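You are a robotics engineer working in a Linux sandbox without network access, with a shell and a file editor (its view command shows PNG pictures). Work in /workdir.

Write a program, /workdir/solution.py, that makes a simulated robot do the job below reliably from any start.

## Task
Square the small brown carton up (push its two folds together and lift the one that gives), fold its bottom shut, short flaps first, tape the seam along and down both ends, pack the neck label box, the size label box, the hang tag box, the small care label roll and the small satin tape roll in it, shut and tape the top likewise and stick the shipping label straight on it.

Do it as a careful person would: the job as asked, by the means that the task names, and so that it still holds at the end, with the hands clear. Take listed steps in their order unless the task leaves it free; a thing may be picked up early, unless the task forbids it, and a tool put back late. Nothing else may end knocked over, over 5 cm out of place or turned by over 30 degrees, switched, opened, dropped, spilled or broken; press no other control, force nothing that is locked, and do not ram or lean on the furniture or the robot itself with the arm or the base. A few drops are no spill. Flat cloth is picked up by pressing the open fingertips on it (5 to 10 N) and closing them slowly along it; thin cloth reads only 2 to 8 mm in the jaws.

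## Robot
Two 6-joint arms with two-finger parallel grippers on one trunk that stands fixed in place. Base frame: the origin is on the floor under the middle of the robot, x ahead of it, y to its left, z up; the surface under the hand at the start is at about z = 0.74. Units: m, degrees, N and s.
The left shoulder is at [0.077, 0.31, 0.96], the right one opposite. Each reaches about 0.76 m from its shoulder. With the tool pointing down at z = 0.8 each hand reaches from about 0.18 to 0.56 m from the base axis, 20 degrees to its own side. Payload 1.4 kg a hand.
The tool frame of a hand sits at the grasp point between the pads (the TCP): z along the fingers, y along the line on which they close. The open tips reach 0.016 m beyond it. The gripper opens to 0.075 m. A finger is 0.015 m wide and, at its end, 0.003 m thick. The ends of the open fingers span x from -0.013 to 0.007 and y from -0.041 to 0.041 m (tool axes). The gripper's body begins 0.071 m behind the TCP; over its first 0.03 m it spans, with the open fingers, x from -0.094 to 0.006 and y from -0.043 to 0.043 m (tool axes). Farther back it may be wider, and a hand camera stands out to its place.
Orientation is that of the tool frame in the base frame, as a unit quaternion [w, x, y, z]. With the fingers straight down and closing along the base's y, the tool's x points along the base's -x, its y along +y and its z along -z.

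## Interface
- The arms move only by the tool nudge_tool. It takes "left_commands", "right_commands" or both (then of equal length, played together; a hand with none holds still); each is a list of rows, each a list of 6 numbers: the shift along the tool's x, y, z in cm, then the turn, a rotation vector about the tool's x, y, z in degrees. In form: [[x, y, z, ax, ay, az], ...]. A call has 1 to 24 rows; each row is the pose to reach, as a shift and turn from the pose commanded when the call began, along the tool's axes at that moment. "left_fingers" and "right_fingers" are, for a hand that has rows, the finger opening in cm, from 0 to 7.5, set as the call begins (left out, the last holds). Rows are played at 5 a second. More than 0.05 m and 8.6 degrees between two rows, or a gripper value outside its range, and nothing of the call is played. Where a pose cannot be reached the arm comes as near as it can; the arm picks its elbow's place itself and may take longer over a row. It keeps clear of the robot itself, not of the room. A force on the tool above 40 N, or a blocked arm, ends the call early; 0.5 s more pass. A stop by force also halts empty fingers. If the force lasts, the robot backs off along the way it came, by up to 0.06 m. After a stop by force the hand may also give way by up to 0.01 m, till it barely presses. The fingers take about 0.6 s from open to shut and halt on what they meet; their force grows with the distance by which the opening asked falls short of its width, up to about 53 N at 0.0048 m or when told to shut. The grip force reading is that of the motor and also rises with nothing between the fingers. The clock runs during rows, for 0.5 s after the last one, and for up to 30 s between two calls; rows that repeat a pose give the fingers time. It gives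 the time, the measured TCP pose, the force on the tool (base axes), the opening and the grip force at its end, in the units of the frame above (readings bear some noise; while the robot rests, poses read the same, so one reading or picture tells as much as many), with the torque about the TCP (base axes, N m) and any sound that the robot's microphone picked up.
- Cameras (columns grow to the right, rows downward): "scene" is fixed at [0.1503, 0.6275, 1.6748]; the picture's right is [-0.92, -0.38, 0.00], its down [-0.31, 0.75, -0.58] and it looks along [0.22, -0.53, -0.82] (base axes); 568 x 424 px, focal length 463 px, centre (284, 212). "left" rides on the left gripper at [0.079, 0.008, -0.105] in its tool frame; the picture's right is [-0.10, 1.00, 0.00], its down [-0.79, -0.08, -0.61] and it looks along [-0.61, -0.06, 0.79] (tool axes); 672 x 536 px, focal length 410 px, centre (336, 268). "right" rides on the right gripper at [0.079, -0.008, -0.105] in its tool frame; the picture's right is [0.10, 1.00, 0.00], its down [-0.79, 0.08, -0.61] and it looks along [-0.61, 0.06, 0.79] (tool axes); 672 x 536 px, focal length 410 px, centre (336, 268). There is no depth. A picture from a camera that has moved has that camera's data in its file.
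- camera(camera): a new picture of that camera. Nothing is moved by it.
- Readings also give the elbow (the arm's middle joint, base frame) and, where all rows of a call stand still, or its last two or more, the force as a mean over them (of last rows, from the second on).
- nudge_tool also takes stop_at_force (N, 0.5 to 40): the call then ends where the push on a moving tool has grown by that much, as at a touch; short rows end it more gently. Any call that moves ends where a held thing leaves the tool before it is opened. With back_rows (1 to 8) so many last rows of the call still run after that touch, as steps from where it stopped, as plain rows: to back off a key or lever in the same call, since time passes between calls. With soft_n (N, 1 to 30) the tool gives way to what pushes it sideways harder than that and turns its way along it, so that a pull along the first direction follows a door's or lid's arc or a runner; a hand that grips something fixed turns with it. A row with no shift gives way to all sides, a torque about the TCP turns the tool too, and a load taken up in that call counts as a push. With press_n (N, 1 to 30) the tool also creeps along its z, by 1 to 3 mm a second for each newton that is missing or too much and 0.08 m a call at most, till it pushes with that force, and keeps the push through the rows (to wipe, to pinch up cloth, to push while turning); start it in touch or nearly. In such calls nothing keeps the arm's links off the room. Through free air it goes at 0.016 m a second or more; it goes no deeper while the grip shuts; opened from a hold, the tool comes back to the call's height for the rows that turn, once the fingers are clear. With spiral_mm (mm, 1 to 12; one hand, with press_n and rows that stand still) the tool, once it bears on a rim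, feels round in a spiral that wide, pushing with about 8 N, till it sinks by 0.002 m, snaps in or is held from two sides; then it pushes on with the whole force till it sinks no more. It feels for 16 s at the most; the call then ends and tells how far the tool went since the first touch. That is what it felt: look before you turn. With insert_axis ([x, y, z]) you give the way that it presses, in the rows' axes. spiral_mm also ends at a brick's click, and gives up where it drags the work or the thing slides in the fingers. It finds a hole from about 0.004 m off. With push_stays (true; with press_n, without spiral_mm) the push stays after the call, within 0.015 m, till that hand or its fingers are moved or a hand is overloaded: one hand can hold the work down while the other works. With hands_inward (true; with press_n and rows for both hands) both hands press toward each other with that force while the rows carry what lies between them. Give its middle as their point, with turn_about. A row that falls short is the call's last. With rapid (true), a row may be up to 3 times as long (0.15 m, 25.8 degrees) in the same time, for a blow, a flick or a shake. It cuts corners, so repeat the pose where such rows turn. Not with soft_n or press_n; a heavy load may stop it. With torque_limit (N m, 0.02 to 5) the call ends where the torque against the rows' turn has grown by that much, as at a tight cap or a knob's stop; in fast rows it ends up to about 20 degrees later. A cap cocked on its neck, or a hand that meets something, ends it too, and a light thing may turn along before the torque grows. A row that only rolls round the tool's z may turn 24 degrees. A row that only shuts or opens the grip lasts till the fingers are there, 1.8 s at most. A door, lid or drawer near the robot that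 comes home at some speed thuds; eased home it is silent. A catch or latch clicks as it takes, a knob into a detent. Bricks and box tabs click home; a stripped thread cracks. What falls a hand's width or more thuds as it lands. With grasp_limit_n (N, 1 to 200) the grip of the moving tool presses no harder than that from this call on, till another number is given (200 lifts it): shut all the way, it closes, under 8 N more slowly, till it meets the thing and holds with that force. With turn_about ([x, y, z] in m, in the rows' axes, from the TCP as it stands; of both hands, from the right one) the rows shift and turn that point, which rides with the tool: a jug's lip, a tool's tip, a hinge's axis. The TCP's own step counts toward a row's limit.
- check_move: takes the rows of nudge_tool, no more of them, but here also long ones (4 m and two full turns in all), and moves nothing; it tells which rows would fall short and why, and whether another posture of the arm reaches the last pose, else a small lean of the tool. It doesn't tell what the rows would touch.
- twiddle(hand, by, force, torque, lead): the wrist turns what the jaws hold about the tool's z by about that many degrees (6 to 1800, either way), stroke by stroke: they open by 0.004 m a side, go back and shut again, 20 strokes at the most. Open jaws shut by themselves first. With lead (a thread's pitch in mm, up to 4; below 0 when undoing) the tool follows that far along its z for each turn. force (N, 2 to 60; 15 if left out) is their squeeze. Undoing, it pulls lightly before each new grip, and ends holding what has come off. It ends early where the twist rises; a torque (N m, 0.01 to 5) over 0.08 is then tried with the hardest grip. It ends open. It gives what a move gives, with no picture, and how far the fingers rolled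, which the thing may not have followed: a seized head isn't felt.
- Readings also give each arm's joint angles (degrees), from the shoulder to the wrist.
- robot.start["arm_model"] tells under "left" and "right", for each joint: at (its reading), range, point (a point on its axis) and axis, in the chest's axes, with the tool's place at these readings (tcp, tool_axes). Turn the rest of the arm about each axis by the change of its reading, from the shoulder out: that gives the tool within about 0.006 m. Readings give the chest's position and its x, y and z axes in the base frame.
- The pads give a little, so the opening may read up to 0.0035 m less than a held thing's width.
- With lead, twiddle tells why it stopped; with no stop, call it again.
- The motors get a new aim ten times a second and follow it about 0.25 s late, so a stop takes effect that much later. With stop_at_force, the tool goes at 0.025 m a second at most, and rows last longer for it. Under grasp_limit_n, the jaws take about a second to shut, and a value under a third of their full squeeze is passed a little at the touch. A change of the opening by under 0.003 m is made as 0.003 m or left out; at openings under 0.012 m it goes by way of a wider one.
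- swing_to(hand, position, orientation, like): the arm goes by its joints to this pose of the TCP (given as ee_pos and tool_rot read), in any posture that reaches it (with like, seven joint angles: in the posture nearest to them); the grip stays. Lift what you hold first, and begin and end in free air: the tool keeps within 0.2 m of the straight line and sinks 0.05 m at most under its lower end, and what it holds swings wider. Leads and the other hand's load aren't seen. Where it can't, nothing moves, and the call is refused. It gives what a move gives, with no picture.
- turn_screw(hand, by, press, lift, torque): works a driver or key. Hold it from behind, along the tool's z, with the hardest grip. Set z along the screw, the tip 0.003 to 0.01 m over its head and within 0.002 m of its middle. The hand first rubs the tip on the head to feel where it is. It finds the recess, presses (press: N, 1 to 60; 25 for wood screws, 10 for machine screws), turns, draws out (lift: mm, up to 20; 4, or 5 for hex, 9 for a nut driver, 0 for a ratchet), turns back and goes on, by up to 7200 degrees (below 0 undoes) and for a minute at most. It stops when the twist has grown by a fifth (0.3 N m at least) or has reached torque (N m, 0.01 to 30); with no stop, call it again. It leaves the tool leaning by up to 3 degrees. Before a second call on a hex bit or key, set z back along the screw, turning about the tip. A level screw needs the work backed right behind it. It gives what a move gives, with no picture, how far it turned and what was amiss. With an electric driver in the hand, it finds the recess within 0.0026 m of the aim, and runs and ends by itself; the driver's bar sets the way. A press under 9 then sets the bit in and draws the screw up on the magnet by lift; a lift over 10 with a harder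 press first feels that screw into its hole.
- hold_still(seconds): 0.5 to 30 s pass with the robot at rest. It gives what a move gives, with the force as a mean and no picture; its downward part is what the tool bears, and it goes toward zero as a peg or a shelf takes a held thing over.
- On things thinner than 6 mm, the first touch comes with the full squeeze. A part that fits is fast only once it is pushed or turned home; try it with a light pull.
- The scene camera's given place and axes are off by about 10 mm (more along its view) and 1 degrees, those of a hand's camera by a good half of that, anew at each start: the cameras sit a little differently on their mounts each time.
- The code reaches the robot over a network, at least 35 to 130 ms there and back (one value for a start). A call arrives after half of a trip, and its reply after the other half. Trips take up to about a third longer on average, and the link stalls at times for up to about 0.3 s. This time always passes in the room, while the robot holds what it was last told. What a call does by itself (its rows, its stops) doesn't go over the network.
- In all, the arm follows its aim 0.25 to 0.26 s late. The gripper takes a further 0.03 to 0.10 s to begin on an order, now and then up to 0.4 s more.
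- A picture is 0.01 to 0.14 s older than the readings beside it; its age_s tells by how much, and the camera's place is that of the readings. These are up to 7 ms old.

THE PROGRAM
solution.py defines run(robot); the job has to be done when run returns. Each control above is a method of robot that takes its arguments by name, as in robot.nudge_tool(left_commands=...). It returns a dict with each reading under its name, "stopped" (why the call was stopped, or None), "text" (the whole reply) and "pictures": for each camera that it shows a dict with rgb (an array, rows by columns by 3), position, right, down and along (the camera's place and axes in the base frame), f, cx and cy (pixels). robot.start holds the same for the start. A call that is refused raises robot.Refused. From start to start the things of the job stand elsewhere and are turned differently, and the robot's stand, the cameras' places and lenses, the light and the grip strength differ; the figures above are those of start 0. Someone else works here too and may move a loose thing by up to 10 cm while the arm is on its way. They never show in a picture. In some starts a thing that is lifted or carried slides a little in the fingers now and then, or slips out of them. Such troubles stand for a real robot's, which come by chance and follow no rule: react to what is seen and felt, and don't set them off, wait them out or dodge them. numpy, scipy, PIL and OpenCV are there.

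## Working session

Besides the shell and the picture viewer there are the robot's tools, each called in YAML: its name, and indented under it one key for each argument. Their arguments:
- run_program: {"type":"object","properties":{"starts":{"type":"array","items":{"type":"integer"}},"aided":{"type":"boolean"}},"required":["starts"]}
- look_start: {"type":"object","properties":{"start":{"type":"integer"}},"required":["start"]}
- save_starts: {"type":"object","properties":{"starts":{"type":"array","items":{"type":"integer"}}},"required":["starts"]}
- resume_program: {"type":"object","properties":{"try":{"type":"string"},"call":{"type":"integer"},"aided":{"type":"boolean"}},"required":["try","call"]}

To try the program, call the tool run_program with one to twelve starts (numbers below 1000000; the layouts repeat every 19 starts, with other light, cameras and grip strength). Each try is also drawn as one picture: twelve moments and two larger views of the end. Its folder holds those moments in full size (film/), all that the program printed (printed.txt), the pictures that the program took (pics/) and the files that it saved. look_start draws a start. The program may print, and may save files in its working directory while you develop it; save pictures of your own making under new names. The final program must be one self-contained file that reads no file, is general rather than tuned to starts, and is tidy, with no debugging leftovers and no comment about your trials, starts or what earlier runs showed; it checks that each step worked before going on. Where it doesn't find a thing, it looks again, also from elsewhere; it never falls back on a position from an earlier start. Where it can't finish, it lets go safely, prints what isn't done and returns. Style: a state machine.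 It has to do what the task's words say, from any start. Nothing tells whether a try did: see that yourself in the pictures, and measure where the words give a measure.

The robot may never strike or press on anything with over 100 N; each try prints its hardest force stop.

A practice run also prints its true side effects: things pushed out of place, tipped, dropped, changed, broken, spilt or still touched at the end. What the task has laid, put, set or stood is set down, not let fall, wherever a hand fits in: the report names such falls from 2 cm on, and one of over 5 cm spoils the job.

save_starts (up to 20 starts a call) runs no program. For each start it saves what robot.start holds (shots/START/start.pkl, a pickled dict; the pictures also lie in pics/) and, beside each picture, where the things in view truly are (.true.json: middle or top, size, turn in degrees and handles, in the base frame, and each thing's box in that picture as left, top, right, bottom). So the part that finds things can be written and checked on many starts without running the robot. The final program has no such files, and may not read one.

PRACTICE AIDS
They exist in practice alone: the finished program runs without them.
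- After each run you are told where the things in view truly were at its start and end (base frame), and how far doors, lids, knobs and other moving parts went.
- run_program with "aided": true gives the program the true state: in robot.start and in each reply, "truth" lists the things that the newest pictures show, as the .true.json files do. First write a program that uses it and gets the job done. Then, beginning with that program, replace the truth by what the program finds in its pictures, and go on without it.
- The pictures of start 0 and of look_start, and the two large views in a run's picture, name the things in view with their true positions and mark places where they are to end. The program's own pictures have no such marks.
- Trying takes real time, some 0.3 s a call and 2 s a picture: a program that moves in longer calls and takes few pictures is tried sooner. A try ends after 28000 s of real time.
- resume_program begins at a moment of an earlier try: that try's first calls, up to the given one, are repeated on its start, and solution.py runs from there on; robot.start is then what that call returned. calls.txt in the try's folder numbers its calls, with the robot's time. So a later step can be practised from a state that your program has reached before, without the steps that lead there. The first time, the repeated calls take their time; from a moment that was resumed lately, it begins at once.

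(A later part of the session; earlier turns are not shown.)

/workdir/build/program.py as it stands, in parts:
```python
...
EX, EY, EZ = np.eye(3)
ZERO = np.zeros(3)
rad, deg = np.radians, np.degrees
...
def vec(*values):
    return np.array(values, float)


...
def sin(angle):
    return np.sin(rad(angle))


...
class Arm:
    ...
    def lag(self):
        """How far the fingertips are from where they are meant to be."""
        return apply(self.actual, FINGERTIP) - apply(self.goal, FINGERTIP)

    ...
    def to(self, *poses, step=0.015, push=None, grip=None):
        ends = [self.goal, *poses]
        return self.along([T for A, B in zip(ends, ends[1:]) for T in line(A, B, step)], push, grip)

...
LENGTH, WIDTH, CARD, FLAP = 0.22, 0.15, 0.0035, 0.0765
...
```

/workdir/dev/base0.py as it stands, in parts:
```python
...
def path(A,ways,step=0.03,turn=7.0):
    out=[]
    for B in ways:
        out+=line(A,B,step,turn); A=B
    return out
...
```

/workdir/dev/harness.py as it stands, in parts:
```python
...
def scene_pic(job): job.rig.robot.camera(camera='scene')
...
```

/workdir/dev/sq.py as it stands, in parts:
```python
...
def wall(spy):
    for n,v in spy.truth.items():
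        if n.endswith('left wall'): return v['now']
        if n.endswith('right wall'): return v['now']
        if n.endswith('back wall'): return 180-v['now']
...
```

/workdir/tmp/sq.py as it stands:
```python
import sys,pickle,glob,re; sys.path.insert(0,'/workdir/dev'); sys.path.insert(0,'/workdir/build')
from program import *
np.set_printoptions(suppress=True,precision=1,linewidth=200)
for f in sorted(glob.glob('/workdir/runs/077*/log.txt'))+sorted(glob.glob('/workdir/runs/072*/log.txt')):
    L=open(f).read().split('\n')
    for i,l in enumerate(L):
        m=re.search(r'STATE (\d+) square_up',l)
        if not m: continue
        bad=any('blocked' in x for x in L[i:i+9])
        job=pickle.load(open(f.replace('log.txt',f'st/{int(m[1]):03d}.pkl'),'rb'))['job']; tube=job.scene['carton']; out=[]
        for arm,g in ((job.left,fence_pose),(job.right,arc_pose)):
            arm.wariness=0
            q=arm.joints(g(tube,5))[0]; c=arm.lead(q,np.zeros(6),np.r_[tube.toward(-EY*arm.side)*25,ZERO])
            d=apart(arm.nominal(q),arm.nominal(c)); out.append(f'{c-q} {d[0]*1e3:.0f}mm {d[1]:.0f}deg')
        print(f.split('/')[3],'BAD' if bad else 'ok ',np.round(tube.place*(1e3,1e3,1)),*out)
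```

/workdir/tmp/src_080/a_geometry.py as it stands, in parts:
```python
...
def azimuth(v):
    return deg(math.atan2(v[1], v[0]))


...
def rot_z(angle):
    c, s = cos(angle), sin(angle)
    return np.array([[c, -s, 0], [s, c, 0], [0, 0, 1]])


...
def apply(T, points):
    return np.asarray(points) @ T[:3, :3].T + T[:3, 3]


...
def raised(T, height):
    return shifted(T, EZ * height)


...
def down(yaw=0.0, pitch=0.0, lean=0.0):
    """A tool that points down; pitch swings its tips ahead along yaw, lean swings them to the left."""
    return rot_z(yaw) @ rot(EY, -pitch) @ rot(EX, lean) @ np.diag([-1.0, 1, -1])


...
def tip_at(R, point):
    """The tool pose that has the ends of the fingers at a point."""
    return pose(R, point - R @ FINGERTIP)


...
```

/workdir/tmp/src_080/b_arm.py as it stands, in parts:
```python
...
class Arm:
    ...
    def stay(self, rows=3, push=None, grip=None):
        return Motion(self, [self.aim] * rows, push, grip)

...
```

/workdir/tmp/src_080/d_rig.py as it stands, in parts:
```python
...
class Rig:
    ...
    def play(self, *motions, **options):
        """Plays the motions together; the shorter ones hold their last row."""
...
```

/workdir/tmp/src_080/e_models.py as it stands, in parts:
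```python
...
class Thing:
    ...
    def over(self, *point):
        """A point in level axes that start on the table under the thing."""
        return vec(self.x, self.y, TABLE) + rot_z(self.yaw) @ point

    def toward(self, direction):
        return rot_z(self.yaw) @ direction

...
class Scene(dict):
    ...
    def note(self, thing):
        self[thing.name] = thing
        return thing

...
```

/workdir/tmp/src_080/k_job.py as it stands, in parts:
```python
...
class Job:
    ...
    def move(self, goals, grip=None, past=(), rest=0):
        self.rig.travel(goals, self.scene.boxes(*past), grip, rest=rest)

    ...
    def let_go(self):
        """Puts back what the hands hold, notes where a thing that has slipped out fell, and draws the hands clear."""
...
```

View /workdir/tmp/m.png

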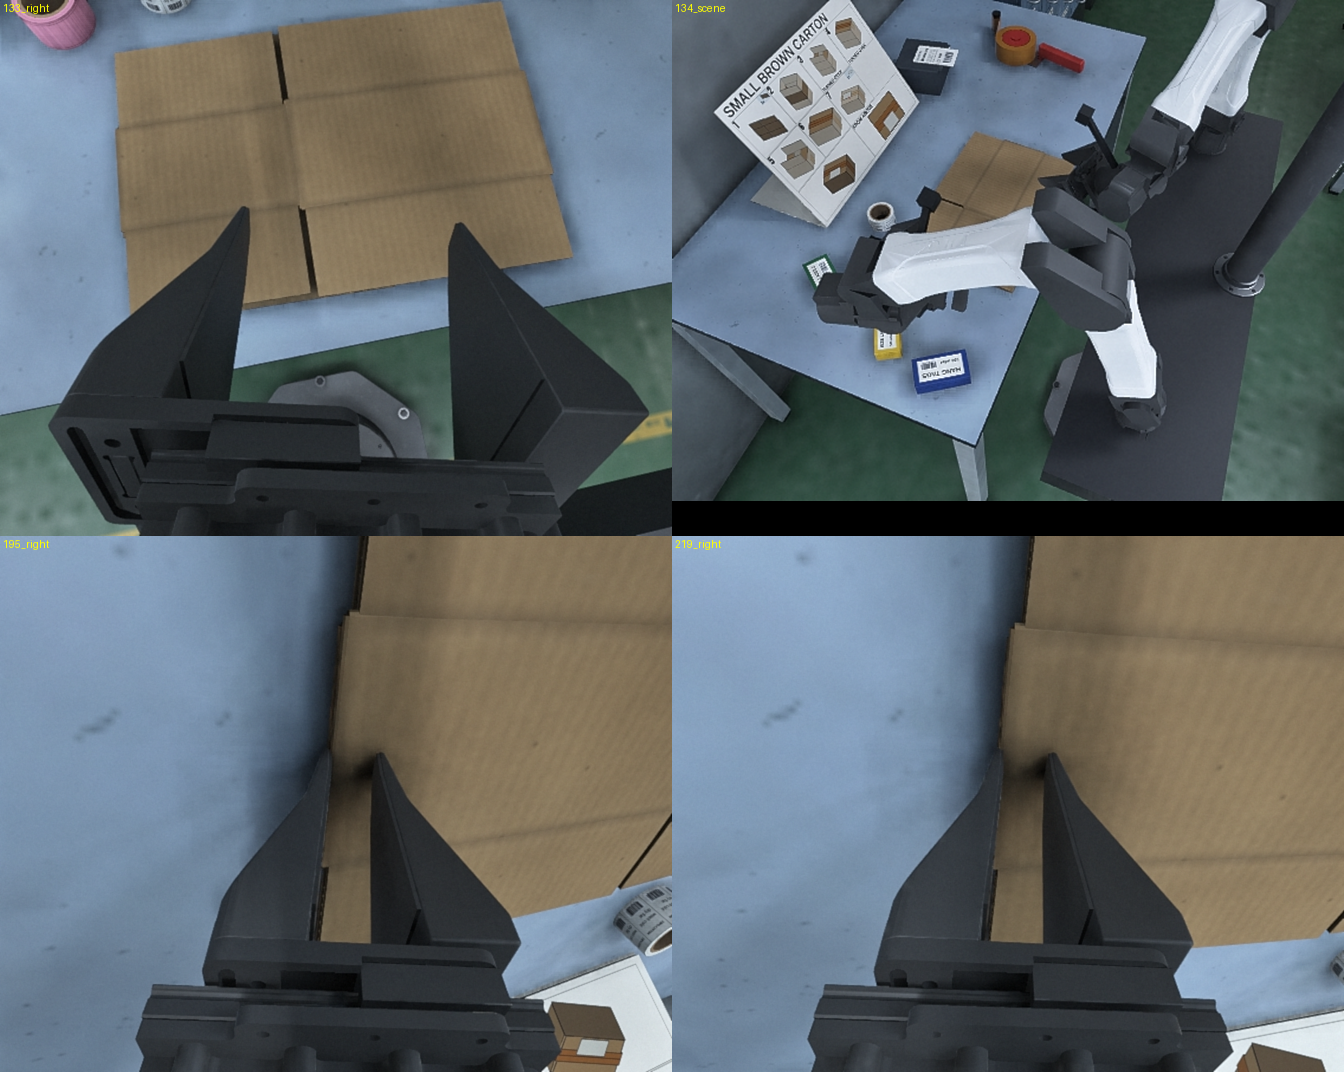

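```bash
cd /workdir && cat >> dev/sq.py <<'EOF'
def trial3(job,ll,lz,rl,rz,turn=0,forces=(13,16,19,22),lift=.008):
    "turn=90: the right hand pushes with its straight edge; -90: with the slanted one"
    spy=job.rig.robot; left,right=job.arms; tube=job.carton
    T=spy.truth['small brown carton']; c=apply(spy.to_world,vec(*T['centre'])); tube=replace(tube,x=c[0],y=c[1],yaw=T['yaw']+90+azimuth(spy.to_world[:3,0])); job.scene.note(tube)
    inward={arm:tube.toward(-EY*arm.side) for arm in job.arms}
    def P_(arm,z,out=0):
        if arm is left: return tip_at(down(tube.yaw,0,ll),tube.over(0,LENGTH/2+.003+out+.006*max(0,math.tan(rad(ll))),z/1000))
        y=-LENGTH/2-WIDTH-.003-out-(.002 if turn else 0)-max(0,(.0122-z/1000)*math.tan(rad(-rl+8)))*(rl<0)
        return tip_at(down(tube.yaw,0,rl)@rot_z(turn),tube.over(0,y,z/1000))
    job.move({arm:P_(arm,30,.013) for arm in job.arms},0.0)
    job.play(*(arm.to(P_(arm,0,.013),step=.012) for arm in job.arms))
    job.play(*(arm.stay(3,-3.5*EZ) for arm in job.arms))
    floor={arm:1000*np.clip(arm.lag[2],-.01,.01) for arm in job.arms}; Z={left:lz+floor[left],right:rz+floor[right]}
    job.play(*(arm.to(P_(arm,Z[arm],.012),P_(arm,Z[arm]),step=.004,push=[ZERO]) for arm in job.arms))
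    job.play(*(arm.stay(2,2*inward[arm]) for arm in job.arms))
    out=[f'fl{floor[left]:.1f},{floor[right]:.1f} z{1000*left.lag[2]:.1f},{1000*right.lag[2]:.1f}']
    for F in forces:
        job.play(*(arm.stay(4,F*inward[arm]) for arm in job.arms))
        if max(arm.lag@inward[arm] for arm in job.arms)>.03: out.append(f'SLIP{F}'); break
        job.play(left.stay(1),right.to(P_(right,Z[right]+1000*lift),step=.003))
        w=wall(spy); out.append(f'{F}:{w:.1f}/{spy.truth["small brown carton"]["tilt"]}')
        if w>3.5: break
        job.play(left.stay(1),right.to(P_(right,Z[right]),step=.004))
    out.append(f'z{1000*left.lag[2]:.1f},{1000*right.lag[2]:.1f} gap{1000*sum(arm.lag@inward[arm] for arm in job.arms):.1f}')
    job.play(*(arm.stay(4,ZERO) for arm in job.arms))
    job.play(*(arm.to(P_(arm,Z[arm]+3,.02),P_(arm,50,.02)) for arm in job.arms))
    w=wall(spy)
    if w>2.15:
        T=tip_at(down(tube.yaw,0,0),tube.over(0,-.1,.03)); job.play(right.to(raised(T,.03),T,raised(T,-.019))); job.play(right.stay(6,-6*EZ)); job.play(right.to(raised(T,.02),push=[ZERO]))
    print(ll,lz,rl,rz,turn,*out,'rest',w,wall(spy))
def go3(robot,variants,**k):
    job=harness.run(robot,until='square_up',**k); scene_pic(job)
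    for v in variants:
        try: trial3(job,*v)
        except Setback as e: print(v,e); job.let_go()
EOF
cat > solution.py <<'EOF'
import sys; sys.path.insert(0,'/workdir/dev')
import sq
def run(robot): sq.go3(robot,[(-13,1,-8,1),(-13,1,-16,1),(-13,1,-25,1),(-13,1,-35,1),(-13,1,-16,8),(-13,1,-8,10),(0,1,-16,1),(10,1,-16,1),(-35,1,-16,1),(-35,4,-16,1),(-13,1,-8,1,-90),(-13,1,8,1,-90),(-13,1,18,12.5),(-13,1,10,12.5),(-13,1,0,12.5)],resume=('080_start0',8))
EOF
```

```text
(no output)
```

resume_program:
  try: "080_start0"
  call: 106
  aided: true

```text
start 0: the program ran to its end; ended at 549 s after 267 calls; force stops 0; side effects: none; picture: runs/085_start0/film.png
truly, at the start (base frame, m): small brown carton middle [0.391, -0.098, 0.742], turned -87.0 degrees; neck label box middle [0.6, -0.098, 0.757], turned 15.0 degrees; small brown carton inside top [0.347, -0.1, 0.818], turned -87.0 degrees; size label box middle [0.469, 0.23, 0.755], turned -1.0 degrees; hang tag box middle [0.553, 0.065, 0.758], turned -7.0 degrees; small care label roll middle [0.398, 0.107, 0.756], turned 32.0 degrees; small satin tape roll middle [0.622, 0.155, 0.756], turned -75.0 degrees; shipping label middle [0.736, -0.398, 0.815], turned -77.0 degrees; small brown carton back bottom flap middle [0.31, -0.252, 0.751], turned to 0.0 degrees (shut 90.0, open 0.0); small brown carton back wall middle [0.399, -0.248, 0.751], turned to 178.0 degrees (shut 90.0, open 0.0); small brown carton front bottom flap middle [0.303, -0.103, 0.742], turned to 0.0 degrees (shut 90.0, open 0.0); small brown carton left bottom flap middle [0.305, -0.067, 0.748], turned to 0.0 degrees (shut 90.0, open 0.0); small brown carton left wall middle [0.39, -0.063, 0.748], turned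 to 2.0 degrees (shut 90.0, open 0.0); small brown carton back top flap middle [0.488, -0.243, 0.751], turned to 0.0 degrees (shut 90.0, open 0.0); small brown carton front top flap middle [0.48, -0.094, 0.742], turned to 0.0 degrees (shut 90.0, open 0.0); small brown carton left top flap middle [0.475, -0.059, 0.748], turned to 0.0 degrees (shut 90.0, open 0.0)
truly, at the end (base frame, m): small brown carton middle [0.459, -0.033, 0.742], turned -92.0 degrees; neck label box middle [0.67, 0.236, 0.757], turned -36.0 degrees; small brown carton inside top [0.415, -0.032, 0.818], turned -92.0 degrees; size label box middle [0.502, 0.296, 0.755], turned -60.0 degrees; hang tag box middle [0.382, 0.321, 0.758], turned 34.0 degrees; small care label roll middle [0.646, 0.06, 0.756], turned 39.0 degrees; small satin tape roll middle [0.622, 0.155, 0.756], turned -75.0 degrees; shipping label middle [0.736, -0.398, 0.815], turned -77.0 degrees; small brown carton left wall middle [0.46, 0.002, 0.748], turned to 2.0 degrees (shut 90.0, open 0.0); small brown carton right wall middle [0.454, -0.218, 0.744], turned to 2.0 degrees (shut 90.0, open 0.0); small brown carton left bottom flap middle [0.375, 0.004, 0.748], turned to 0.1 degrees (shut 90.0, open 0.0); small brown carton left top flap middle [0.545, 0.0, 0.748], turned to 0.0 degrees (shut 90.0, open 0.0); small brown carton back wall middle [0.455, -0.183, 0.751], turned to 178.0 degrees (shut 90.0, open 0.0); small brown carton right bottom flap middle [0.369, -0.216, 0.744], turned to 0.1 degrees (shut 90.0, open 0.0); small brown carton back top flap middle [0.544, -0.185, 0.751], turned to 0.0 degrees (shut 90.0, open 0.0); small brown carton front bottom flap middle [0.37, -0.031, 0.742], turned to 0.1 degrees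 (shut 90.0, open 0.0)
truly, parts that move: small brown carton back bottom flap turns from 90 (shut) to 0 (open) degrees: 0 at the start, 0 to 0 on the way, 0 at the end; small brown carton back wall turns from 90 (shut) to 0 (open) degrees: 178 at the start, 175 to 178 on the way, 178 at the end; small brown carton front bottom flap turns from 90 (shut) to 0 (open) degrees: 0 at the start, 0 to 0.1 on the way, 0.1 at the end; small brown carton left bottom flap turns from 90 (shut) to 0 (open) degrees: 0 at the start, 0 to 0.1 on the way, 0.1 at the end; small brown carton left wall turns from 90 (shut) to 0 (open) degrees: 2 at the start, 2 to 5 on the way, 2 at the end; small brown carton back top flap turns from 90 (shut) to 0 (open) degrees: 0 at the start, 0 to 0 on the way, 0 at the end; small brown carton front top flap turns from 90 (shut) to 0 (open) degrees: 0 at the start, 0 to 0.2 on the way, 0.2 at the end; small brown carton left top flap turns from 90 (shut) to 0 (open) degrees: 0 at the start, 0 to 0 on the way, 0 at the end
end 8 square_up 0
-13 1 -8 1 0 fl-0.6,0.1 z-0.0,-0.6 13:2.0/0 16:2.0/1 19:2.0/0 22:3.9/0 z1.6,-2.4 gap18.7 rest 2.0 2.0
-13 1 -16 1 0 fl-0.9,0.4 z0.4,-0.1 13:2.0/1 16:2.0/0 19:2.0/1 22:3.5/0 z1.7,0.2 gap18.3 rest 2.0 2.0
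-13 1 -25 1 0 fl-0.4,0.7 z-0.0,-0.0 13:2.0/0 16:2.0/0 19:2.0/1 22:2.8/0 z1.4,0.2 gap17.2 rest 2.0 2.0
-13 1 -35 1 0 fl-0.2,1.2 z-0.3,0.5 13:2.0/0 16:2.0/1 19:2.0/1 22:2.0/0 z2.1,3.1 gap22.8 rest 2.0 2.0
-13 1 -16 8 0 fl-0.3,0.5 z-0.7,-1.1 13:2.0/1 16:2.0/1 19:2.0/1 22:2.0/1 z1.1,-0.5 gap18.7 rest 2.0 2.0
-13 1 -8 10 0 fl-0.4,0.2 z-0.1,-2.9 13:2.0/1 16:2.0/1 19:2.0/1 22:2.0/1 z1.0,0.1 gap19.4 rest 2.0 2.0
0 1 -16 1 0 fl-0.9,0.4 z0.2,-0.4 13:2.0/0 16:2.0/0 19:2.0/0 22:2.0/1 z0.7,-0.4 gap17.3 rest 2.0 2.0
10 1 -16 1 0 fl-0.3,-0.0 z-0.1,-0.1 13:2.0/0 16:2.0/1 19:2.0/0 22:2.0/1 z-0.1,-0.6 gap17.6 rest 2.0 2.0
-35 1 -16 1 0 fl0.9,0.2 z0.6,-0.0 13:2.0/1 16:2.0/1 19:2.9/0 22:3.4/0 z3.2,-0.3 gap19.9 rest 2.0 2.0
-35 4 -16 1 0 fl0.8,0.5 z-1.8,0.1 13:2.0/1 16:2.0/0 19:3.4/0 22:3.1/0 z1.4,1.9 gap20.1 rest 2.0 2.0
-13 1 -8 1 -90 fl-0.3,0.2 z-0.2,0.1 13:2.0/1 16:2.0/1 19:2.0/1 22:2.0/1 z1.6,5.1 gap15.7 rest 2.0 2.0
-13 1 8 1 -90 fl-0.6,0.5 z-0.4,-0.5 13:2.0/1 16:2.0/1 19:2.0/1 22:2.0/1 z1.6,-0.3 gap14.1 rest 2.0 2.0
-13 1 18 12.5 0 fl-0.4,0.6 z-0.0,-2.3 13:4.1/0 z0.7,-1.6 gap16.5 rest 2.0 2.0
-13 1 10 12.5 0 fl-0.8,0.3 z0.0,-0.5 13:2.0/0 SLIP16 z18.9,12.1 gap154.9 rest 2.0 2.0
-13 1 0 12.5 0 fl-1.3,-0.0 z0.8,-0.3 13:2.0/1 16:2.0/1 19:2.0/1 22:2.0/1 z2.7,0.2 gap21.4 rest 2.0 2.0
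```

```bash
cd /workdir && cat >> dev/sq.py <<'EOF'
def gauge(job,ll,rl,h,forces=(10,13,16,19),lift=.008):
    "rear right finger on the table, outer edge of the front one h mm up"
    spy=job.rig.robot; left,right=job.arms; tube=job.carton; w=h/1000/sin(rl)-.006
    T=spy.truth['small brown carton']; c=apply(spy.to_world,vec(*T['centre'])); tube=replace(tube,x=c[0],y=c[1],yaw=T['yaw']+90+azimuth(spy.to_world[:3,0])); job.scene.note(tube)
    inward={arm:tube.toward(-EY*arm.side) for arm in job.arms}
    def P_(arm,z,out=0):
        if arm is left: R=down(tube.yaw,0,ll); return tip_at(R,tube.over(0,LENGTH/2+out,z/1000+.006*sin(-ll))+R@EY*.003)
        R=down(tube.yaw,0,rl); return tip_at(R,tube.over(0,-LENGTH/2-WIDTH-out,(h+z)/1000)-R@EY*(w/2+.003))
    job.move({arm:P_(arm,30,.012) for arm in job.arms},0.0)
    job.play(*(arm.to(P_(arm,0,.012),step=.012,grip=w*(arm is right)) for arm in job.arms))
    job.play(*(arm.stay(3,-3*EZ) for arm in job.arms))
    floor={arm:1000*np.clip(arm.lag[2],-.01,.01) for arm in job.arms}; Z=floor
    job.play(*(arm.to(P_(arm,Z[arm]),step=.004,push=[-2.5*EZ+inward[arm]]) for arm in job.arms))
    job.play(*(arm.stay(3,5*inward[arm]-2.5*EZ) for arm in job.arms))
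    out=[f'fl{floor[left]:.1f},{floor[right]:.1f} z{1000*left.lag[2]:.1f},{1000*right.lag[2]:.1f} w{1000*right.width:.1f} gap{1000*sum(arm.lag@inward[arm] for arm in job.arms):.1f}']
    for F in forces:
        job.play(*(arm.stay(4,F*inward[arm]-2*EZ) for arm in job.arms))
        if max(arm.lag@inward[arm] for arm in job.arms)>.03: out.append(f'SLIP{F}'); break
        job.play(left.stay(1),right.to(P_(right,Z[right]+1000*lift),step=.003,push=F*inward[right]))
        a=wall(spy); out.append(f'{F}:{a:.1f}/{spy.truth["small brown carton"]["tilt"]}')
        if a>3.5: break
        job.play(left.stay(1),right.to(P_(right,Z[right]),step=.004))
    out.append(f'z{1000*left.lag[2]:.1f},{1000*right.lag[2]:.1f} w{1000*right.width:.1f} gap{1000*sum(arm.lag@inward[arm] for arm in job.arms):.1f}')
    job.play(*(arm.stay(4,ZERO) for arm in job.arms))
    job.play(*(arm.to(P_(arm,Z[arm]+3,.02),P_(arm,50,.02)) for arm in job.arms))
    print(ll,rl,h,*out,wall(spy))
def go4(robot,variants,**k):
    job=harness.run(robot,until='square_up',**k); scene_pic(job)
    for v in variants:
        try: gauge(job,*v)
        except Setback as e: print(v,e); job.let_go()
EOF
cat > solution.py <<'EOF'
import sys; sys.path.insert(0,'/workdir/dev')
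import sq
def run(robot): sq.go4(robot,[(-35,26,8.7),(-35,26,7.7),(-35,26,9.7),(-35,26,6.7),(-35,26,10.7),(-35,18,8.7),(-35,35,8.7),(-26,26,8.7),(-13,26,8.7),(-42,26,8.7),(-35,26,11.7),(-35,26,12.7)],resume=('080_start0',8))
EOF
```

```text
(no output)
```

resume_program:
  try: "080_start0"
  call: 106
  aided: true

```text
start 0: the program ran to its end; ended at 416 s after 177 calls; force stops 3, the hardest at 40 N; side effects: none; picture: runs/086_start0/film.png
truly, at the start (base frame, m): small brown carton middle [0.391, -0.098, 0.742], turned -87.0 degrees; neck label box middle [0.6, -0.098, 0.757], turned 15.0 degrees; small brown carton inside top [0.347, -0.1, 0.818], turned -87.0 degrees; size label box middle [0.469, 0.23, 0.755], turned -1.0 degrees; hang tag box middle [0.553, 0.065, 0.758], turned -7.0 degrees; small care label roll middle [0.398, 0.107, 0.756], turned 32.0 degrees; small satin tape roll middle [0.622, 0.155, 0.756], turned -75.0 degrees; shipping label middle [0.736, -0.398, 0.815], turned -77.0 degrees; small brown carton back bottom flap middle [0.31, -0.252, 0.751], turned to 0.0 degrees (shut 90.0, open 0.0); small brown carton back wall middle [0.399, -0.248, 0.751], turned to 178.0 degrees (shut 90.0, open 0.0); small brown carton front bottom flap middle [0.303, -0.103, 0.742], turned to 0.0 degrees (shut 90.0, open 0.0); small brown carton left bottom flap middle [0.305, -0.067, 0.748], turned to 0.0 degrees (shut 90.0, open 0.0); small brown carton left wall middle [0.39, -0.063, 0.748], turned to 2.0 degrees (shut 90.0, open 0.0); small brown carton back top flap middle [0.488, -0.243, 0.751], turned to 0.0 degrees (shut 90.0, open 0.0); small brown carton front top flap middle [0.48, -0.094, 0.742],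 turned to 0.0 degrees (shut 90.0, open 0.0); small brown carton left top flap middle [0.475, -0.059, 0.748], turned to 0.0 degrees (shut 90.0, open 0.0)
truly, at the end (base frame, m): small brown carton middle [0.439, 0.04, 0.742], turned -87.0 degrees; neck label box middle [0.67, 0.236, 0.757], turned -36.0 degrees; small brown carton inside top [0.395, 0.038, 0.818], turned -87.0 degrees; size label box middle [0.502, 0.296, 0.755], turned -60.0 degrees; hang tag box middle [0.382, 0.321, 0.758], turned 34.0 degrees; small care label roll middle [0.646, 0.06, 0.756], turned 39.0 degrees; small satin tape roll middle [0.622, 0.155, 0.756], turned -75.0 degrees; shipping label middle [0.736, -0.398, 0.815], turned -77.0 degrees; small brown carton right wall middle [0.449, -0.144, 0.744], turned to 2.0 degrees (shut 90.0, open 0.0); small brown carton left wall middle [0.438, 0.076, 0.748], turned to 2.0 degrees (shut 90.0, open 0.0); small brown carton back wall middle [0.447, -0.109, 0.751], turned to 178.0 degrees (shut 90.0, open 0.0); small brown carton right bottom flap middle [0.364, -0.149, 0.744], turned to 0.1 degrees (shut 90.0, open 0.0); small brown carton left top flap middle [0.522, 0.08, 0.748], turned to 0.0 degrees (shut 90.0, open 0.0); small brown carton left bottom flap middle [0.353, 0.071, 0.748], turned to 0.0 degrees (shut 90.0, open 0.0); small brown carton back top flap middle [0.536, -0.104, 0.751], turned to 0.0 degrees (shut 90.0, open 0.0); small brown carton back bottom flap middle [0.359, -0.114, 0.751], turned to 0.0 degrees (shut 90.0, open 0.0)
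truly, parts that move: small brown carton back bottom flap turns from 90 (shut) to 0 (open) degrees: 0 at the start, 0 to 0 on the way, 0 at the end; small brown carton back wall turns from 90 (shut) to 0 (open) degrees: 178 at the start, 175.1 to 178 on the way, 178 at the end; small brown carton front bottom flap turns from 90 (shut) to 0 (open) degrees: 0 at the start, 0 to 0.1 on the way, 0.1 at the end; small brown carton left bottom flap turns from 90 (shut) to 0 (open) degrees: 0 at the start, 0 to 0 on the way, 0 at the end; small brown carton left wall turns from 90 (shut) to 0 (open) degrees: 2 at the start, 2 to 4.9 on the way, 2 at the end; small brown carton back top flap turns from 90 (shut) to 0 (open) degrees: 0 at the start, 0 to 0 on the way, 0 at the end; small brown carton front top flap turns from 90 (shut) to 0 (open) degrees: 0 at the start, 0 to 0.2 on the way, 0.2 at the end; small brown carton left top flap turns from 90 (shut) to 0 (open) degrees: 0 at the start, 0 to 0 on the way, 0 at the end
end 8 square_up 0
(-35, 26, 8.7) a move was stopped (stopped in row 4 (left hand): the force on the tool passed its limit at 40 N (the readings are from after the stop); the commanded pose is now the measured one)
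-35 26 7.7 fl-1.2,0.2 z1.0,2.0 w11.9 gap8.4 10:2.0/1 13:3.6/0 z2.2,0.7 w11.2 gap15.4 2.0
-35 26 9.7 fl-0.8,0.5 z0.7,2.8 w15.7 gap10.2 10:2.0/1 13:2.0/1 16:4.9/0 z2.2,3.1 w14.7 gap18.3 2.0
-35 26 6.7 fl-0.8,0.4 z1.1,1.8 w9.8 gap9.1 10:2.0/1 13:2.1/1 16:3.8/0 z1.6,1.5 w8.8 gap17.6 2.0
-35 26 10.7 fl-0.8,0.1 z0.6,2.1 w17.8 gap9.9 10:2.0/1 13:2.0/1 16:2.8/0 19:2.4/0 z2.2,9.3 w19.2 gap36.3 2.0
-35 18 8.7 fl-1.0,-0.2 z1.0,1.6 w21.7 gap8.6 10:2.0/1 13:3.6/0 z1.6,-0.4 w21.0 gap15.1 2.0
-35 35 8.7 fl-0.5,0.8 z0.4,2.4 w9.8 gap8.9 10:2.0/0 13:3.7/0 z1.2,0.7 w9.1 gap15.4 2.0
-26 26 8.7 fl-1.2,0.0 z1.3,3.2 w14.0 gap9.0 10:2.0/0 13:2.0/0 16:2.1/0 19:2.4/0 z1.8,3.5 w12.6 gap19.1 2.0
-13 26 8.7 fl-0.9,0.5 z0.1,2.7 w13.6 gap8.4 10:2.0/0 13:2.0/0 16:2.8/0 19:3.4/0 z1.2,3.8 w12.6 gap18.5 2.0
-42 26 8.7 fl-0.1,0.5 z1.3,1.4 w13.6 gap9.5 10:2.0/0 13:2.9/0 16:3.1/0 19:3.3/0 z2.4,1.7 w12.3 gap19.3 2.0
(-35, 26, 11.7) a move was stopped (stopped in row 4 (left hand): the force on the tool passed its limit at 40 N (the readings are from after the stop); the commanded pose is now the measured one)
(-35, 26, 12.7) a move was stopped (stopped in row 4 (left hand): the force on the tool passed its limit at 40 N (the readings are from after the stop); the commanded pose is now the measured one)
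```

```bash
cd /workdir && grep -n "TEXT" -B4 -A3 runs/086_start0/log.txt | cut -c1-220 | head -50; grep -n "def erecting" -A22 src/j_layout.py; sed -n 1,60p src/j_layout.py
```

```text
3-110   198   :[] L lag(-5,-1,-0) F[-2, 2, 7] w0.0 R lag(-5,-1,1) F[0, 0, 5] w14.0 | err (0,-0,0) 0 tilt 0 W2 l0 f0 b0
4-111   199   :[] L lag(-5,-0,-1) F[4, 2, 7] w0.0 R lag(-6,-1,1) F[1, -2, 8] w14.0 | err (0,-0,0) 0 tilt 0 W2 l0 f0 b0
5-112   200   :[] L lag(-5,9,1) F[-5, 7, 9] w0.0 R lag(-3,-4,1) F[7, -6, 1] w14.0 | err (0,-0,0) 0 tilt 0 W2 l0 f0 b0
6-113   202   :[] L lag(-5,7,1) F[0, 7, 6] w0.0 R lag(-1,16,5) F[2, -1, 0] w14.0 | err (-0,12,0) 0 tilt 0 W2 l0 f0 b0
7:114   203   TEXT stopped in row 4 (left hand): the force on the tool passed its limit at 40 N (the readings are from after the stop); the commanded pose is now the measured one
8-116   204   :[] L lag(0,0,0) F[1, 0, -1] w0.0 R lag(0,0,0) F[-1, 0, 0] w14.0 | err (0,-0,0) 1 tilt 0 W2 l0 b0 f0
9-117   206   let_go:[] L lag(0,-3,3) F[2, 1, 0] w15.0 R lag(-0,-1,-0) F[-1, -1, 1] w29.0 | err (0,-2,0) 1 tilt 0 W2 l0 b0 f0
10-118   207   let_go/lift:[] L lag(3,-0,0) F[-2, 0, -3] w15.0 | err (0,-2,0) 1 tilt 0 W2 l0 b0 f0
--
155-263   393   :[] L lag(-6,-3,-0) F[0, 2, 5] w0.0 R lag(-4,2,1) F[1, -2, 6] w21.0 | err (0,0,0) 0 tilt 0 W2 l0 f0 b0
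156-264   394   :[] L lag(-6,-2,-1) F[1, 1, 8] w0.0 R lag(-3,1,1) F[4, -2, 9] w20.6 | err (0,0,0) 0 tilt 0 W2 l0 f0 b0
157-265   396   :[] L lag(-7,8,1) F[1, 8, 8] w0.0 R lag(-1,-5,1) F[8, -4, 0] w21.0 | err (0,0,0) 0 tilt 0 W2 l0 f0 b0
158-266   397   :[] L lag(-7,7,1) F[3, 10, 8] w0.0 R lag(-2,20,4) F[6, -2, 0] w21.0 | err (-1,7,0) 0 tilt 0 W2 l0 b0 f0
159:267   398   TEXT stopped in row 4 (left hand): the force on the tool passed its limit at 40 N (the readings are from after the stop); the commanded pose is now the measured one
160-269   400   :[] L lag(0,0,0) F[1, 0, 0] w0.0 R lag(0,0,0) F[0, 0, 0] w21.0 | err (-1,3,0) 0 tilt 0 W2 l0 b0 f0
161-270   401   let_go:[] L lag(0,-4,5) F[0, 0, 1] w14.7 R lag(0,-2,-0) F[1, 0, 1] w36.0 | err (-1,-8,5) 0 tilt 2 W2 l0 b0 f0
162-271   402   let_go/lift:[] L lag(4,-2,1) F[-1, 0, -3] w15.0 | err (-2,-8,0) 1 tilt 0 W2 b0 l0 f0
--
165-274   406   :[] L lag(-4,1,-0) F[1, 0, 4] w0.0 R lag(-4,-1,1) F[0, 1, 6] w22.7 | err (0,0,0) 0 tilt 0 W2 l0 f0 b0
166-275   407   :[] L lag(-5,1,-1) F[2, 0, 7] w0.0 R lag(-5,-2,0) F[-2, 0, 8] w22.7 | err (0,0,0) 0 tilt 0 W2 l0 f0 b0
167-276   408   :[] L lag(-6,9,1) F[3, 8, 8] w0.0 R lag(-3,-9,1) F[7, -6, 2] w23.1 | err (0,0,0) 0 tilt 0 W2 l0 f0 b0
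168-277   409   :[] L lag(-6,7,1) F[2, 5, 0] w0.0 R lag(-2,16,4) F[6, -1, -1] w23.1 | err (-1,6,0) 0 tilt 0 W2 l0 b0 f0
169:278   411   TEXT stopped in row 4 (left hand): the force on the tool passed its limit at 40 N (the readings are from after the stop); the commanded pose is now the measured one
170-280   412   :[] L lag(0,0,0) F[1, 1, 0] w0.0 R lag(0,0,0) F[1, 0, 0] w23.1 | err (-1,-10,0) 0 tilt 0 W2 l0 b0 f0
171-281   414   let_go:[] L lag(-0,-3,2) F[-1, 1, 1] w15.0 R lag(-0,2,2) F[2, 0, 1] w37.8 | err (-1,-10,0) 0 tilt 0 W2 l0 b0 f0
172-282   415   let_go/lift:[] L lag(3,-1,1) F[-1, 0, -4] w15.0 | err (-1,-10,0) 0 tilt 0 W2 l0 b0 f0
50:    def erecting(self, blank):
51-        walls = (2, 30, 70, OVERBEND)
52-        reaches = [Reach(self.left, [fence_pose(blank, wall) for wall in walls]),
53-                   Reach(self.right, [arc_pose(blank, wall) for wall in walls]),
54-                   Reach(self.right, sum(self.righting(replace(blank, wall=SPRUNG)), []), 0.06)]
55-        hanging = passing(self.stood.placed(blank.place), self.stood, 0.04, 12)
56-        return [replace(blank, wall=wall) for wall in walls] + hanging, reaches
57-
58-    def righting(self, tube):
59-        ways = {slant: righting_poses(tube, self.stood, slant) for slant in range(20, 46, 5)}
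60-        return ways[easiest(ways, lambda slant: Reach(self.right, sum(ways[slant], []), 0.06).ease([]),
61-                            lambda slant: abs(slant - 30) / 60)[0]]
62-
63-    def shaping(self, stood):
64-        standing = [stood, replace(stood, yaw=stood.yaw - 5, wall=90.0), sheared(stood)]
65-        return standing, [Reach(arm, [pinch_pose(arm, each, 0.01) for each in standing], 0.04) for arm in self.arms]
66-
67-    def closing(self, carton):
68-        reaches = [Reach(arm, [pinch_pose(arm, carton, 0.01)], 0.04) for arm in self.arms]
69-        for arm, folds in ((self.right, (RIGHT_FOLD, LEFT_FOLD)), (self.left, (FAR_FOLD, NEAR_FOLD))):
70-            reaches += [Reach(arm, [fold.pose(carton, angle) for angle in (0, 20, 45, 95)])
71-                        for fold in folds]
72-        way = [*TAPE_START[:2], TAPE_RISE[3], *TAPE_FALL[[0, 2]], *TAPE_CUT[2:]]
# --------------------------------------------------------------------------------- where each step takes place

SHIFTS = sorted(itertools.product(np.arange(-0.08, 0.061, 0.02), np.arange(-0.08, 0.161, 0.02), (0, -8, 8, 16)))
GOODS_TOP = TABLE + 0.048


def gap(points, boxes):
    return box_gaps(points[None], 0.0, boxes).min()


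def low(points):
    return KDTree(np.vstack([points[points[:, 2] < GOODS_TOP, :2], (9, 9)]))


class Layout:
    """Chooses a station for each step, within reach and clear of what must stay."""

    def __init__(self, rig, scene):
        self.arms = self.left, self.right = rig.arms
        self.scene, self.table = scene, rig.table
        gun = scene['tape gun']
        self.fixed = scene.boxes(scene['carton'], gun, *GOODS)
        self.parked = self.parking(gun)
        self.before, after = self.fixed + gun.boxes(), self.fixed + self.parked.boxes()
        self.stood = self.station(Carton(0.39, 0.02, -3, 'inverted', HANGING), self.shaping, self.before)
        self.blank = self.station(Carton(0.42, 0.01, -3), self.erecting, self.before)
        self.bottom = self.station(Carton(0.41, -0.02, 43, 'inverted', 90), self.closing, after)
        self.spit = self.station(Carton(0.39, 0.01, 0, 'inverted', 90), self.turning, after)
        self.top = self.station(Carton(0.41, -0.02, 43, 'upright', 90), self.closing, after)
        cartons = passing(sheared(self.stood), self.bottom) + passing(self.bottom, self.spit)
        points = [lattice(carton.boxes()) for carton in cartons]
        for cartons, reaches in (self.erecting(self.blank), self.shaping(self.stood), self.closing(self.bottom),
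                                 self.turning(self.spit)):
            points += [lattice(carton.boxes()) for carton in cartons] + [reach.points() for reach in reaches]
        self.needed = np.vstack(points)

    def merit(self, cartons, reaches, boxes):
        points = lattice([box for carton in cartons for box in carton.boxes()], 0.04)
        value = min(1.0, gap(points, TRUNK + boxes) / 0.02,
                    1 + self.table.margin(np.array([carton.over(0, 0, 0) for carton in cartons])).min() / 0.04 - 3)
        return min([value] + [reach.ease(boxes) for reach in reaches])

    def station(self, nominal, script, boxes):
        def cost(carton):
            return 4 * math.dist(carton.place[:2], nominal.place[:2]) + abs(carton.yaw - nominal.yaw) / 60

        return easiest([nominal.placed(nominal.place + shift) for shift in SHIFTS],
                       lambda carton: self.merit(*script(carton), boxes), cost)[0]

    def erecting(self, blank):
        walls = (2, 30, 70, OVERBEND)
        reaches = [Reach(self.left, [fence_pose(blank, wall) for wall in walls]),
                   Reach(self.right, [arc_pose(blank, wall) for wall in walls]),
                   Reach(self.right, sum(self.righting(replace(blank, wall=SPRUNG)), []), 0.06)]
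        hanging = passing(self.stood.placed(blank.place), self.stood, 0.04, 12)
        return [replace(blank, wall=wall) for wall in walls] + hanging, reaches

    def righting(self, tube):
        ways = {slant: righting_poses(tube, self.stood, slant) for slant in range(20, 46, 5)}
        return ways[easiest(ways, lambda slant: Reach(self.right, sum(ways[slant], []), 0.06).ease([]),
```

```bash
cd /workdir && cat src/d_rig.py
```

```text
# --------------------------------------------------------------------------------------------- the robot

class Rig:
    """Both arms and their cameras behind one interface."""

    def __init__(self, robot):
        self.robot = robot
        self.arms = self.left, self.right = Arm('left'), Arm('right')
        self.sounds, self.table = [], None
        self.read(robot.start)
        for arm in self.arms:
            picture = robot.start['pictures'][arm.name]
            arm.command, arm.aim = arm.nominal(arm.q), arm.q
            arm.lens, arm.focal = inverse(arm.command) @ camera_pose(picture), picture['f']

    def other(self, arm):
        return self.right if arm is self.left else self.left

    def read(self, reply):
        for arm in self.arms:
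            arm.q = np.delete(np.array(reply[arm.name + '_joint angles'], float), 2)
            arm.width = reply[arm.name + '_grip_width']
        for text in reply.get('text', '').split('\n'):
            if text.startswith('heard:'):
                self.sounds += text[6:].replace(',', ' ').split()

    def call(self, control, **arguments):
        try:
            reply = getattr(self.robot, control)(**arguments)
        except self.robot.Refused as refusal:
            raise Setback(f'the robot refused a move ({refusal})') from None
        if control != 'camera':
            self.read(reply)
        return reply

    def synchronise(self, arm, rise=0.0):
        """Rows count from the commanded pose, which cannot be read; an absolute move makes it known."""
        arm.push = np.zeros(6)
        target = raised(arm.nominal(arm.q), rise)
        x, y, z, w = Rotation.from_matrix(target[:3, :3]).as_quat()
        try:
            self.call('swing_to', hand=arm.name, position=target[:3, 3].tolist(),
                      orientation=[float(v) for v in (w, x, y, z)])
        except Setback:
            target = arm.nominal(arm.q)
        arm.command, arm.aim, arm.heading = target, arm.q, np.zeros(6)

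    def wait(self, seconds):
        self.call('hold_still', seconds=seconds)

    def play(self, *motions, **options):
        """Plays the motions together; the shorter ones hold their last row."""
        count = max(len(motion.rows) for motion in motions)
        tracks = [self.track(motion, count) for motion in motions]
        rows = []
        for k in range(count):
            pairs = [(track[k], track[k + 1]) for track in tracks]
            size = max(np.max(np.divide(apart(a[0], b[0]), (0.049, 8.5))) for a, b in pairs)
            rows += [[(blend(a[0], b[0], t), *b[1:]) for a, b in pairs] for t in steps(0, 1, 1 / max(size, 1))]
        grips = {m.arm.name + '_fingers': 100.0 * m.grip for m in motions if m.grip is not None}
        for first in range(0, len(rows), 24):
            part, commands = rows[first:first + 24], {}
            for i, motion in enumerate(motions):
                moves = [inverse(motion.arm.command) @ row[i][0] for row in part]
                commands[motion.arm.name + '_commands'] = [
                    np.r_[100 * T[:3, 3], rotvec(T[:3, :3])].tolist() for T in moves]
            reply = self.call('nudge_tool', **commands, **(grips if first == 0 else {}), **options)
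            for motion, state in zip(motions, part[-1]):
                motion.arm.command, motion.arm.aim, motion.arm.heading, motion.arm.push = state
            if reply['stopped'] or 'out of reach' in reply['text']:
                for arm in self.arms:
                    self.synchronise(arm)
                    arm.wariness += 0.003 * (f'{arm.name} hand out of reach' in reply['text']
                                             and "robot's body" in reply['text'])
                raise Setback(f"a move was stopped ({reply['stopped'] or 'out of reach'})")

    @staticmethod
    def track(motion, count):
        """Command, aim, heading and push of an arm before the motion and after each of its rows."""
        arm = motion.arm
        if isinstance(motion.push, list):
            pushes = [np.r_[push, ZERO][:6] for push in padded(motion.push, count)]
        else:
            last = arm.push if motion.push is None else np.r_[motion.push, ZERO][:6]
            pushes = np.linspace(arm.push, last, count + 1)[1:]
        track = [(arm.command, arm.aim, arm.heading, arm.push)]
        for q, push in zip(padded(motion.rows, count), pushes):
            heading = np.clip(track[-1][2] + (q - track[-1][1]) / 0.08, -1, 1)
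            track.append((arm.nominal(arm.lead(q, heading, push)), q, heading, push))
        return track

    def travel(self, goals, boxes, grip=None, rest=0):
        """Takes one or both arms through free air to tool poses or postures."""
        goals = {arm: goal if np.ndim(goal) == 1 else arm.joints(goal)[0] for arm, goal in goals.items()}
        widths = {arm: max(arm.width, grip or 0) if arm in goals else arm.width for arm in self.arms}
        cares = ((0.025, self.table), (0.015, self.table), (0.006, None))
        for care, order in itertools.product(cares, itertools.permutations(goals)):
            rows = self.ways(order, goals, widths, FIXTURES + boxes, care)
            if rows:
                self.play(*(Motion(arm, padded(Q, len(Q) + rest), [ZERO], grip) for arm, Q in rows.items()))
                return
        raise Setback('no free way was found')

    def ways(self, order, goals, widths, boxes, care):
        """Plans the arms one after the other, then starts the second as early as is safe."""
        bodies, rows = {arm: at_rest(arm) for arm in self.arms}, {}
        for arm in order:
            other = self.other(arm)
            bodies[arm] = Body(arm, goals[arm], widths[arm])
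            if other in goals and not rows and bodies[arm].gap_to(bodies[other]) < 0.02:
                return None
            way = Planner(arm, goals[arm], widths[arm], boxes, bodies[other], *care).way()
            if way is None:
                return None
            rows[arm] = paced(arm, way)
        if len(order) == 1:
            return rows
        first, second = order
        for delay in range(0, len(rows[first]) + 3, 2):
            late = [second.aim] * delay + rows[second]
            count = max(len(rows[first]), len(late))
            both = {first: padded(rows[first], count), second: padded(late, count)}
            gaps = Body(first, both[first], widths[first]).gap_to(Body(second, both[second], widths[second]))
            if gaps.min() >= min(0.04, gaps[0] - 0.003, gaps[-1] - 0.003):
                break
        return both

    def photograph(self, arm):
        """A picture is older than its readings, so it counts only once the arm has come to rest."""
        for _ in range(4):
            picture = self.call('camera', camera=arm.name)['pictures'][arm.name]
            view = View(picture, arm, self.other(arm))
            if np.all(np.less(apart(view.lens, arm.lens), (0.002, 0.35))):
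                break
            self.wait(0.5)
        return view
```

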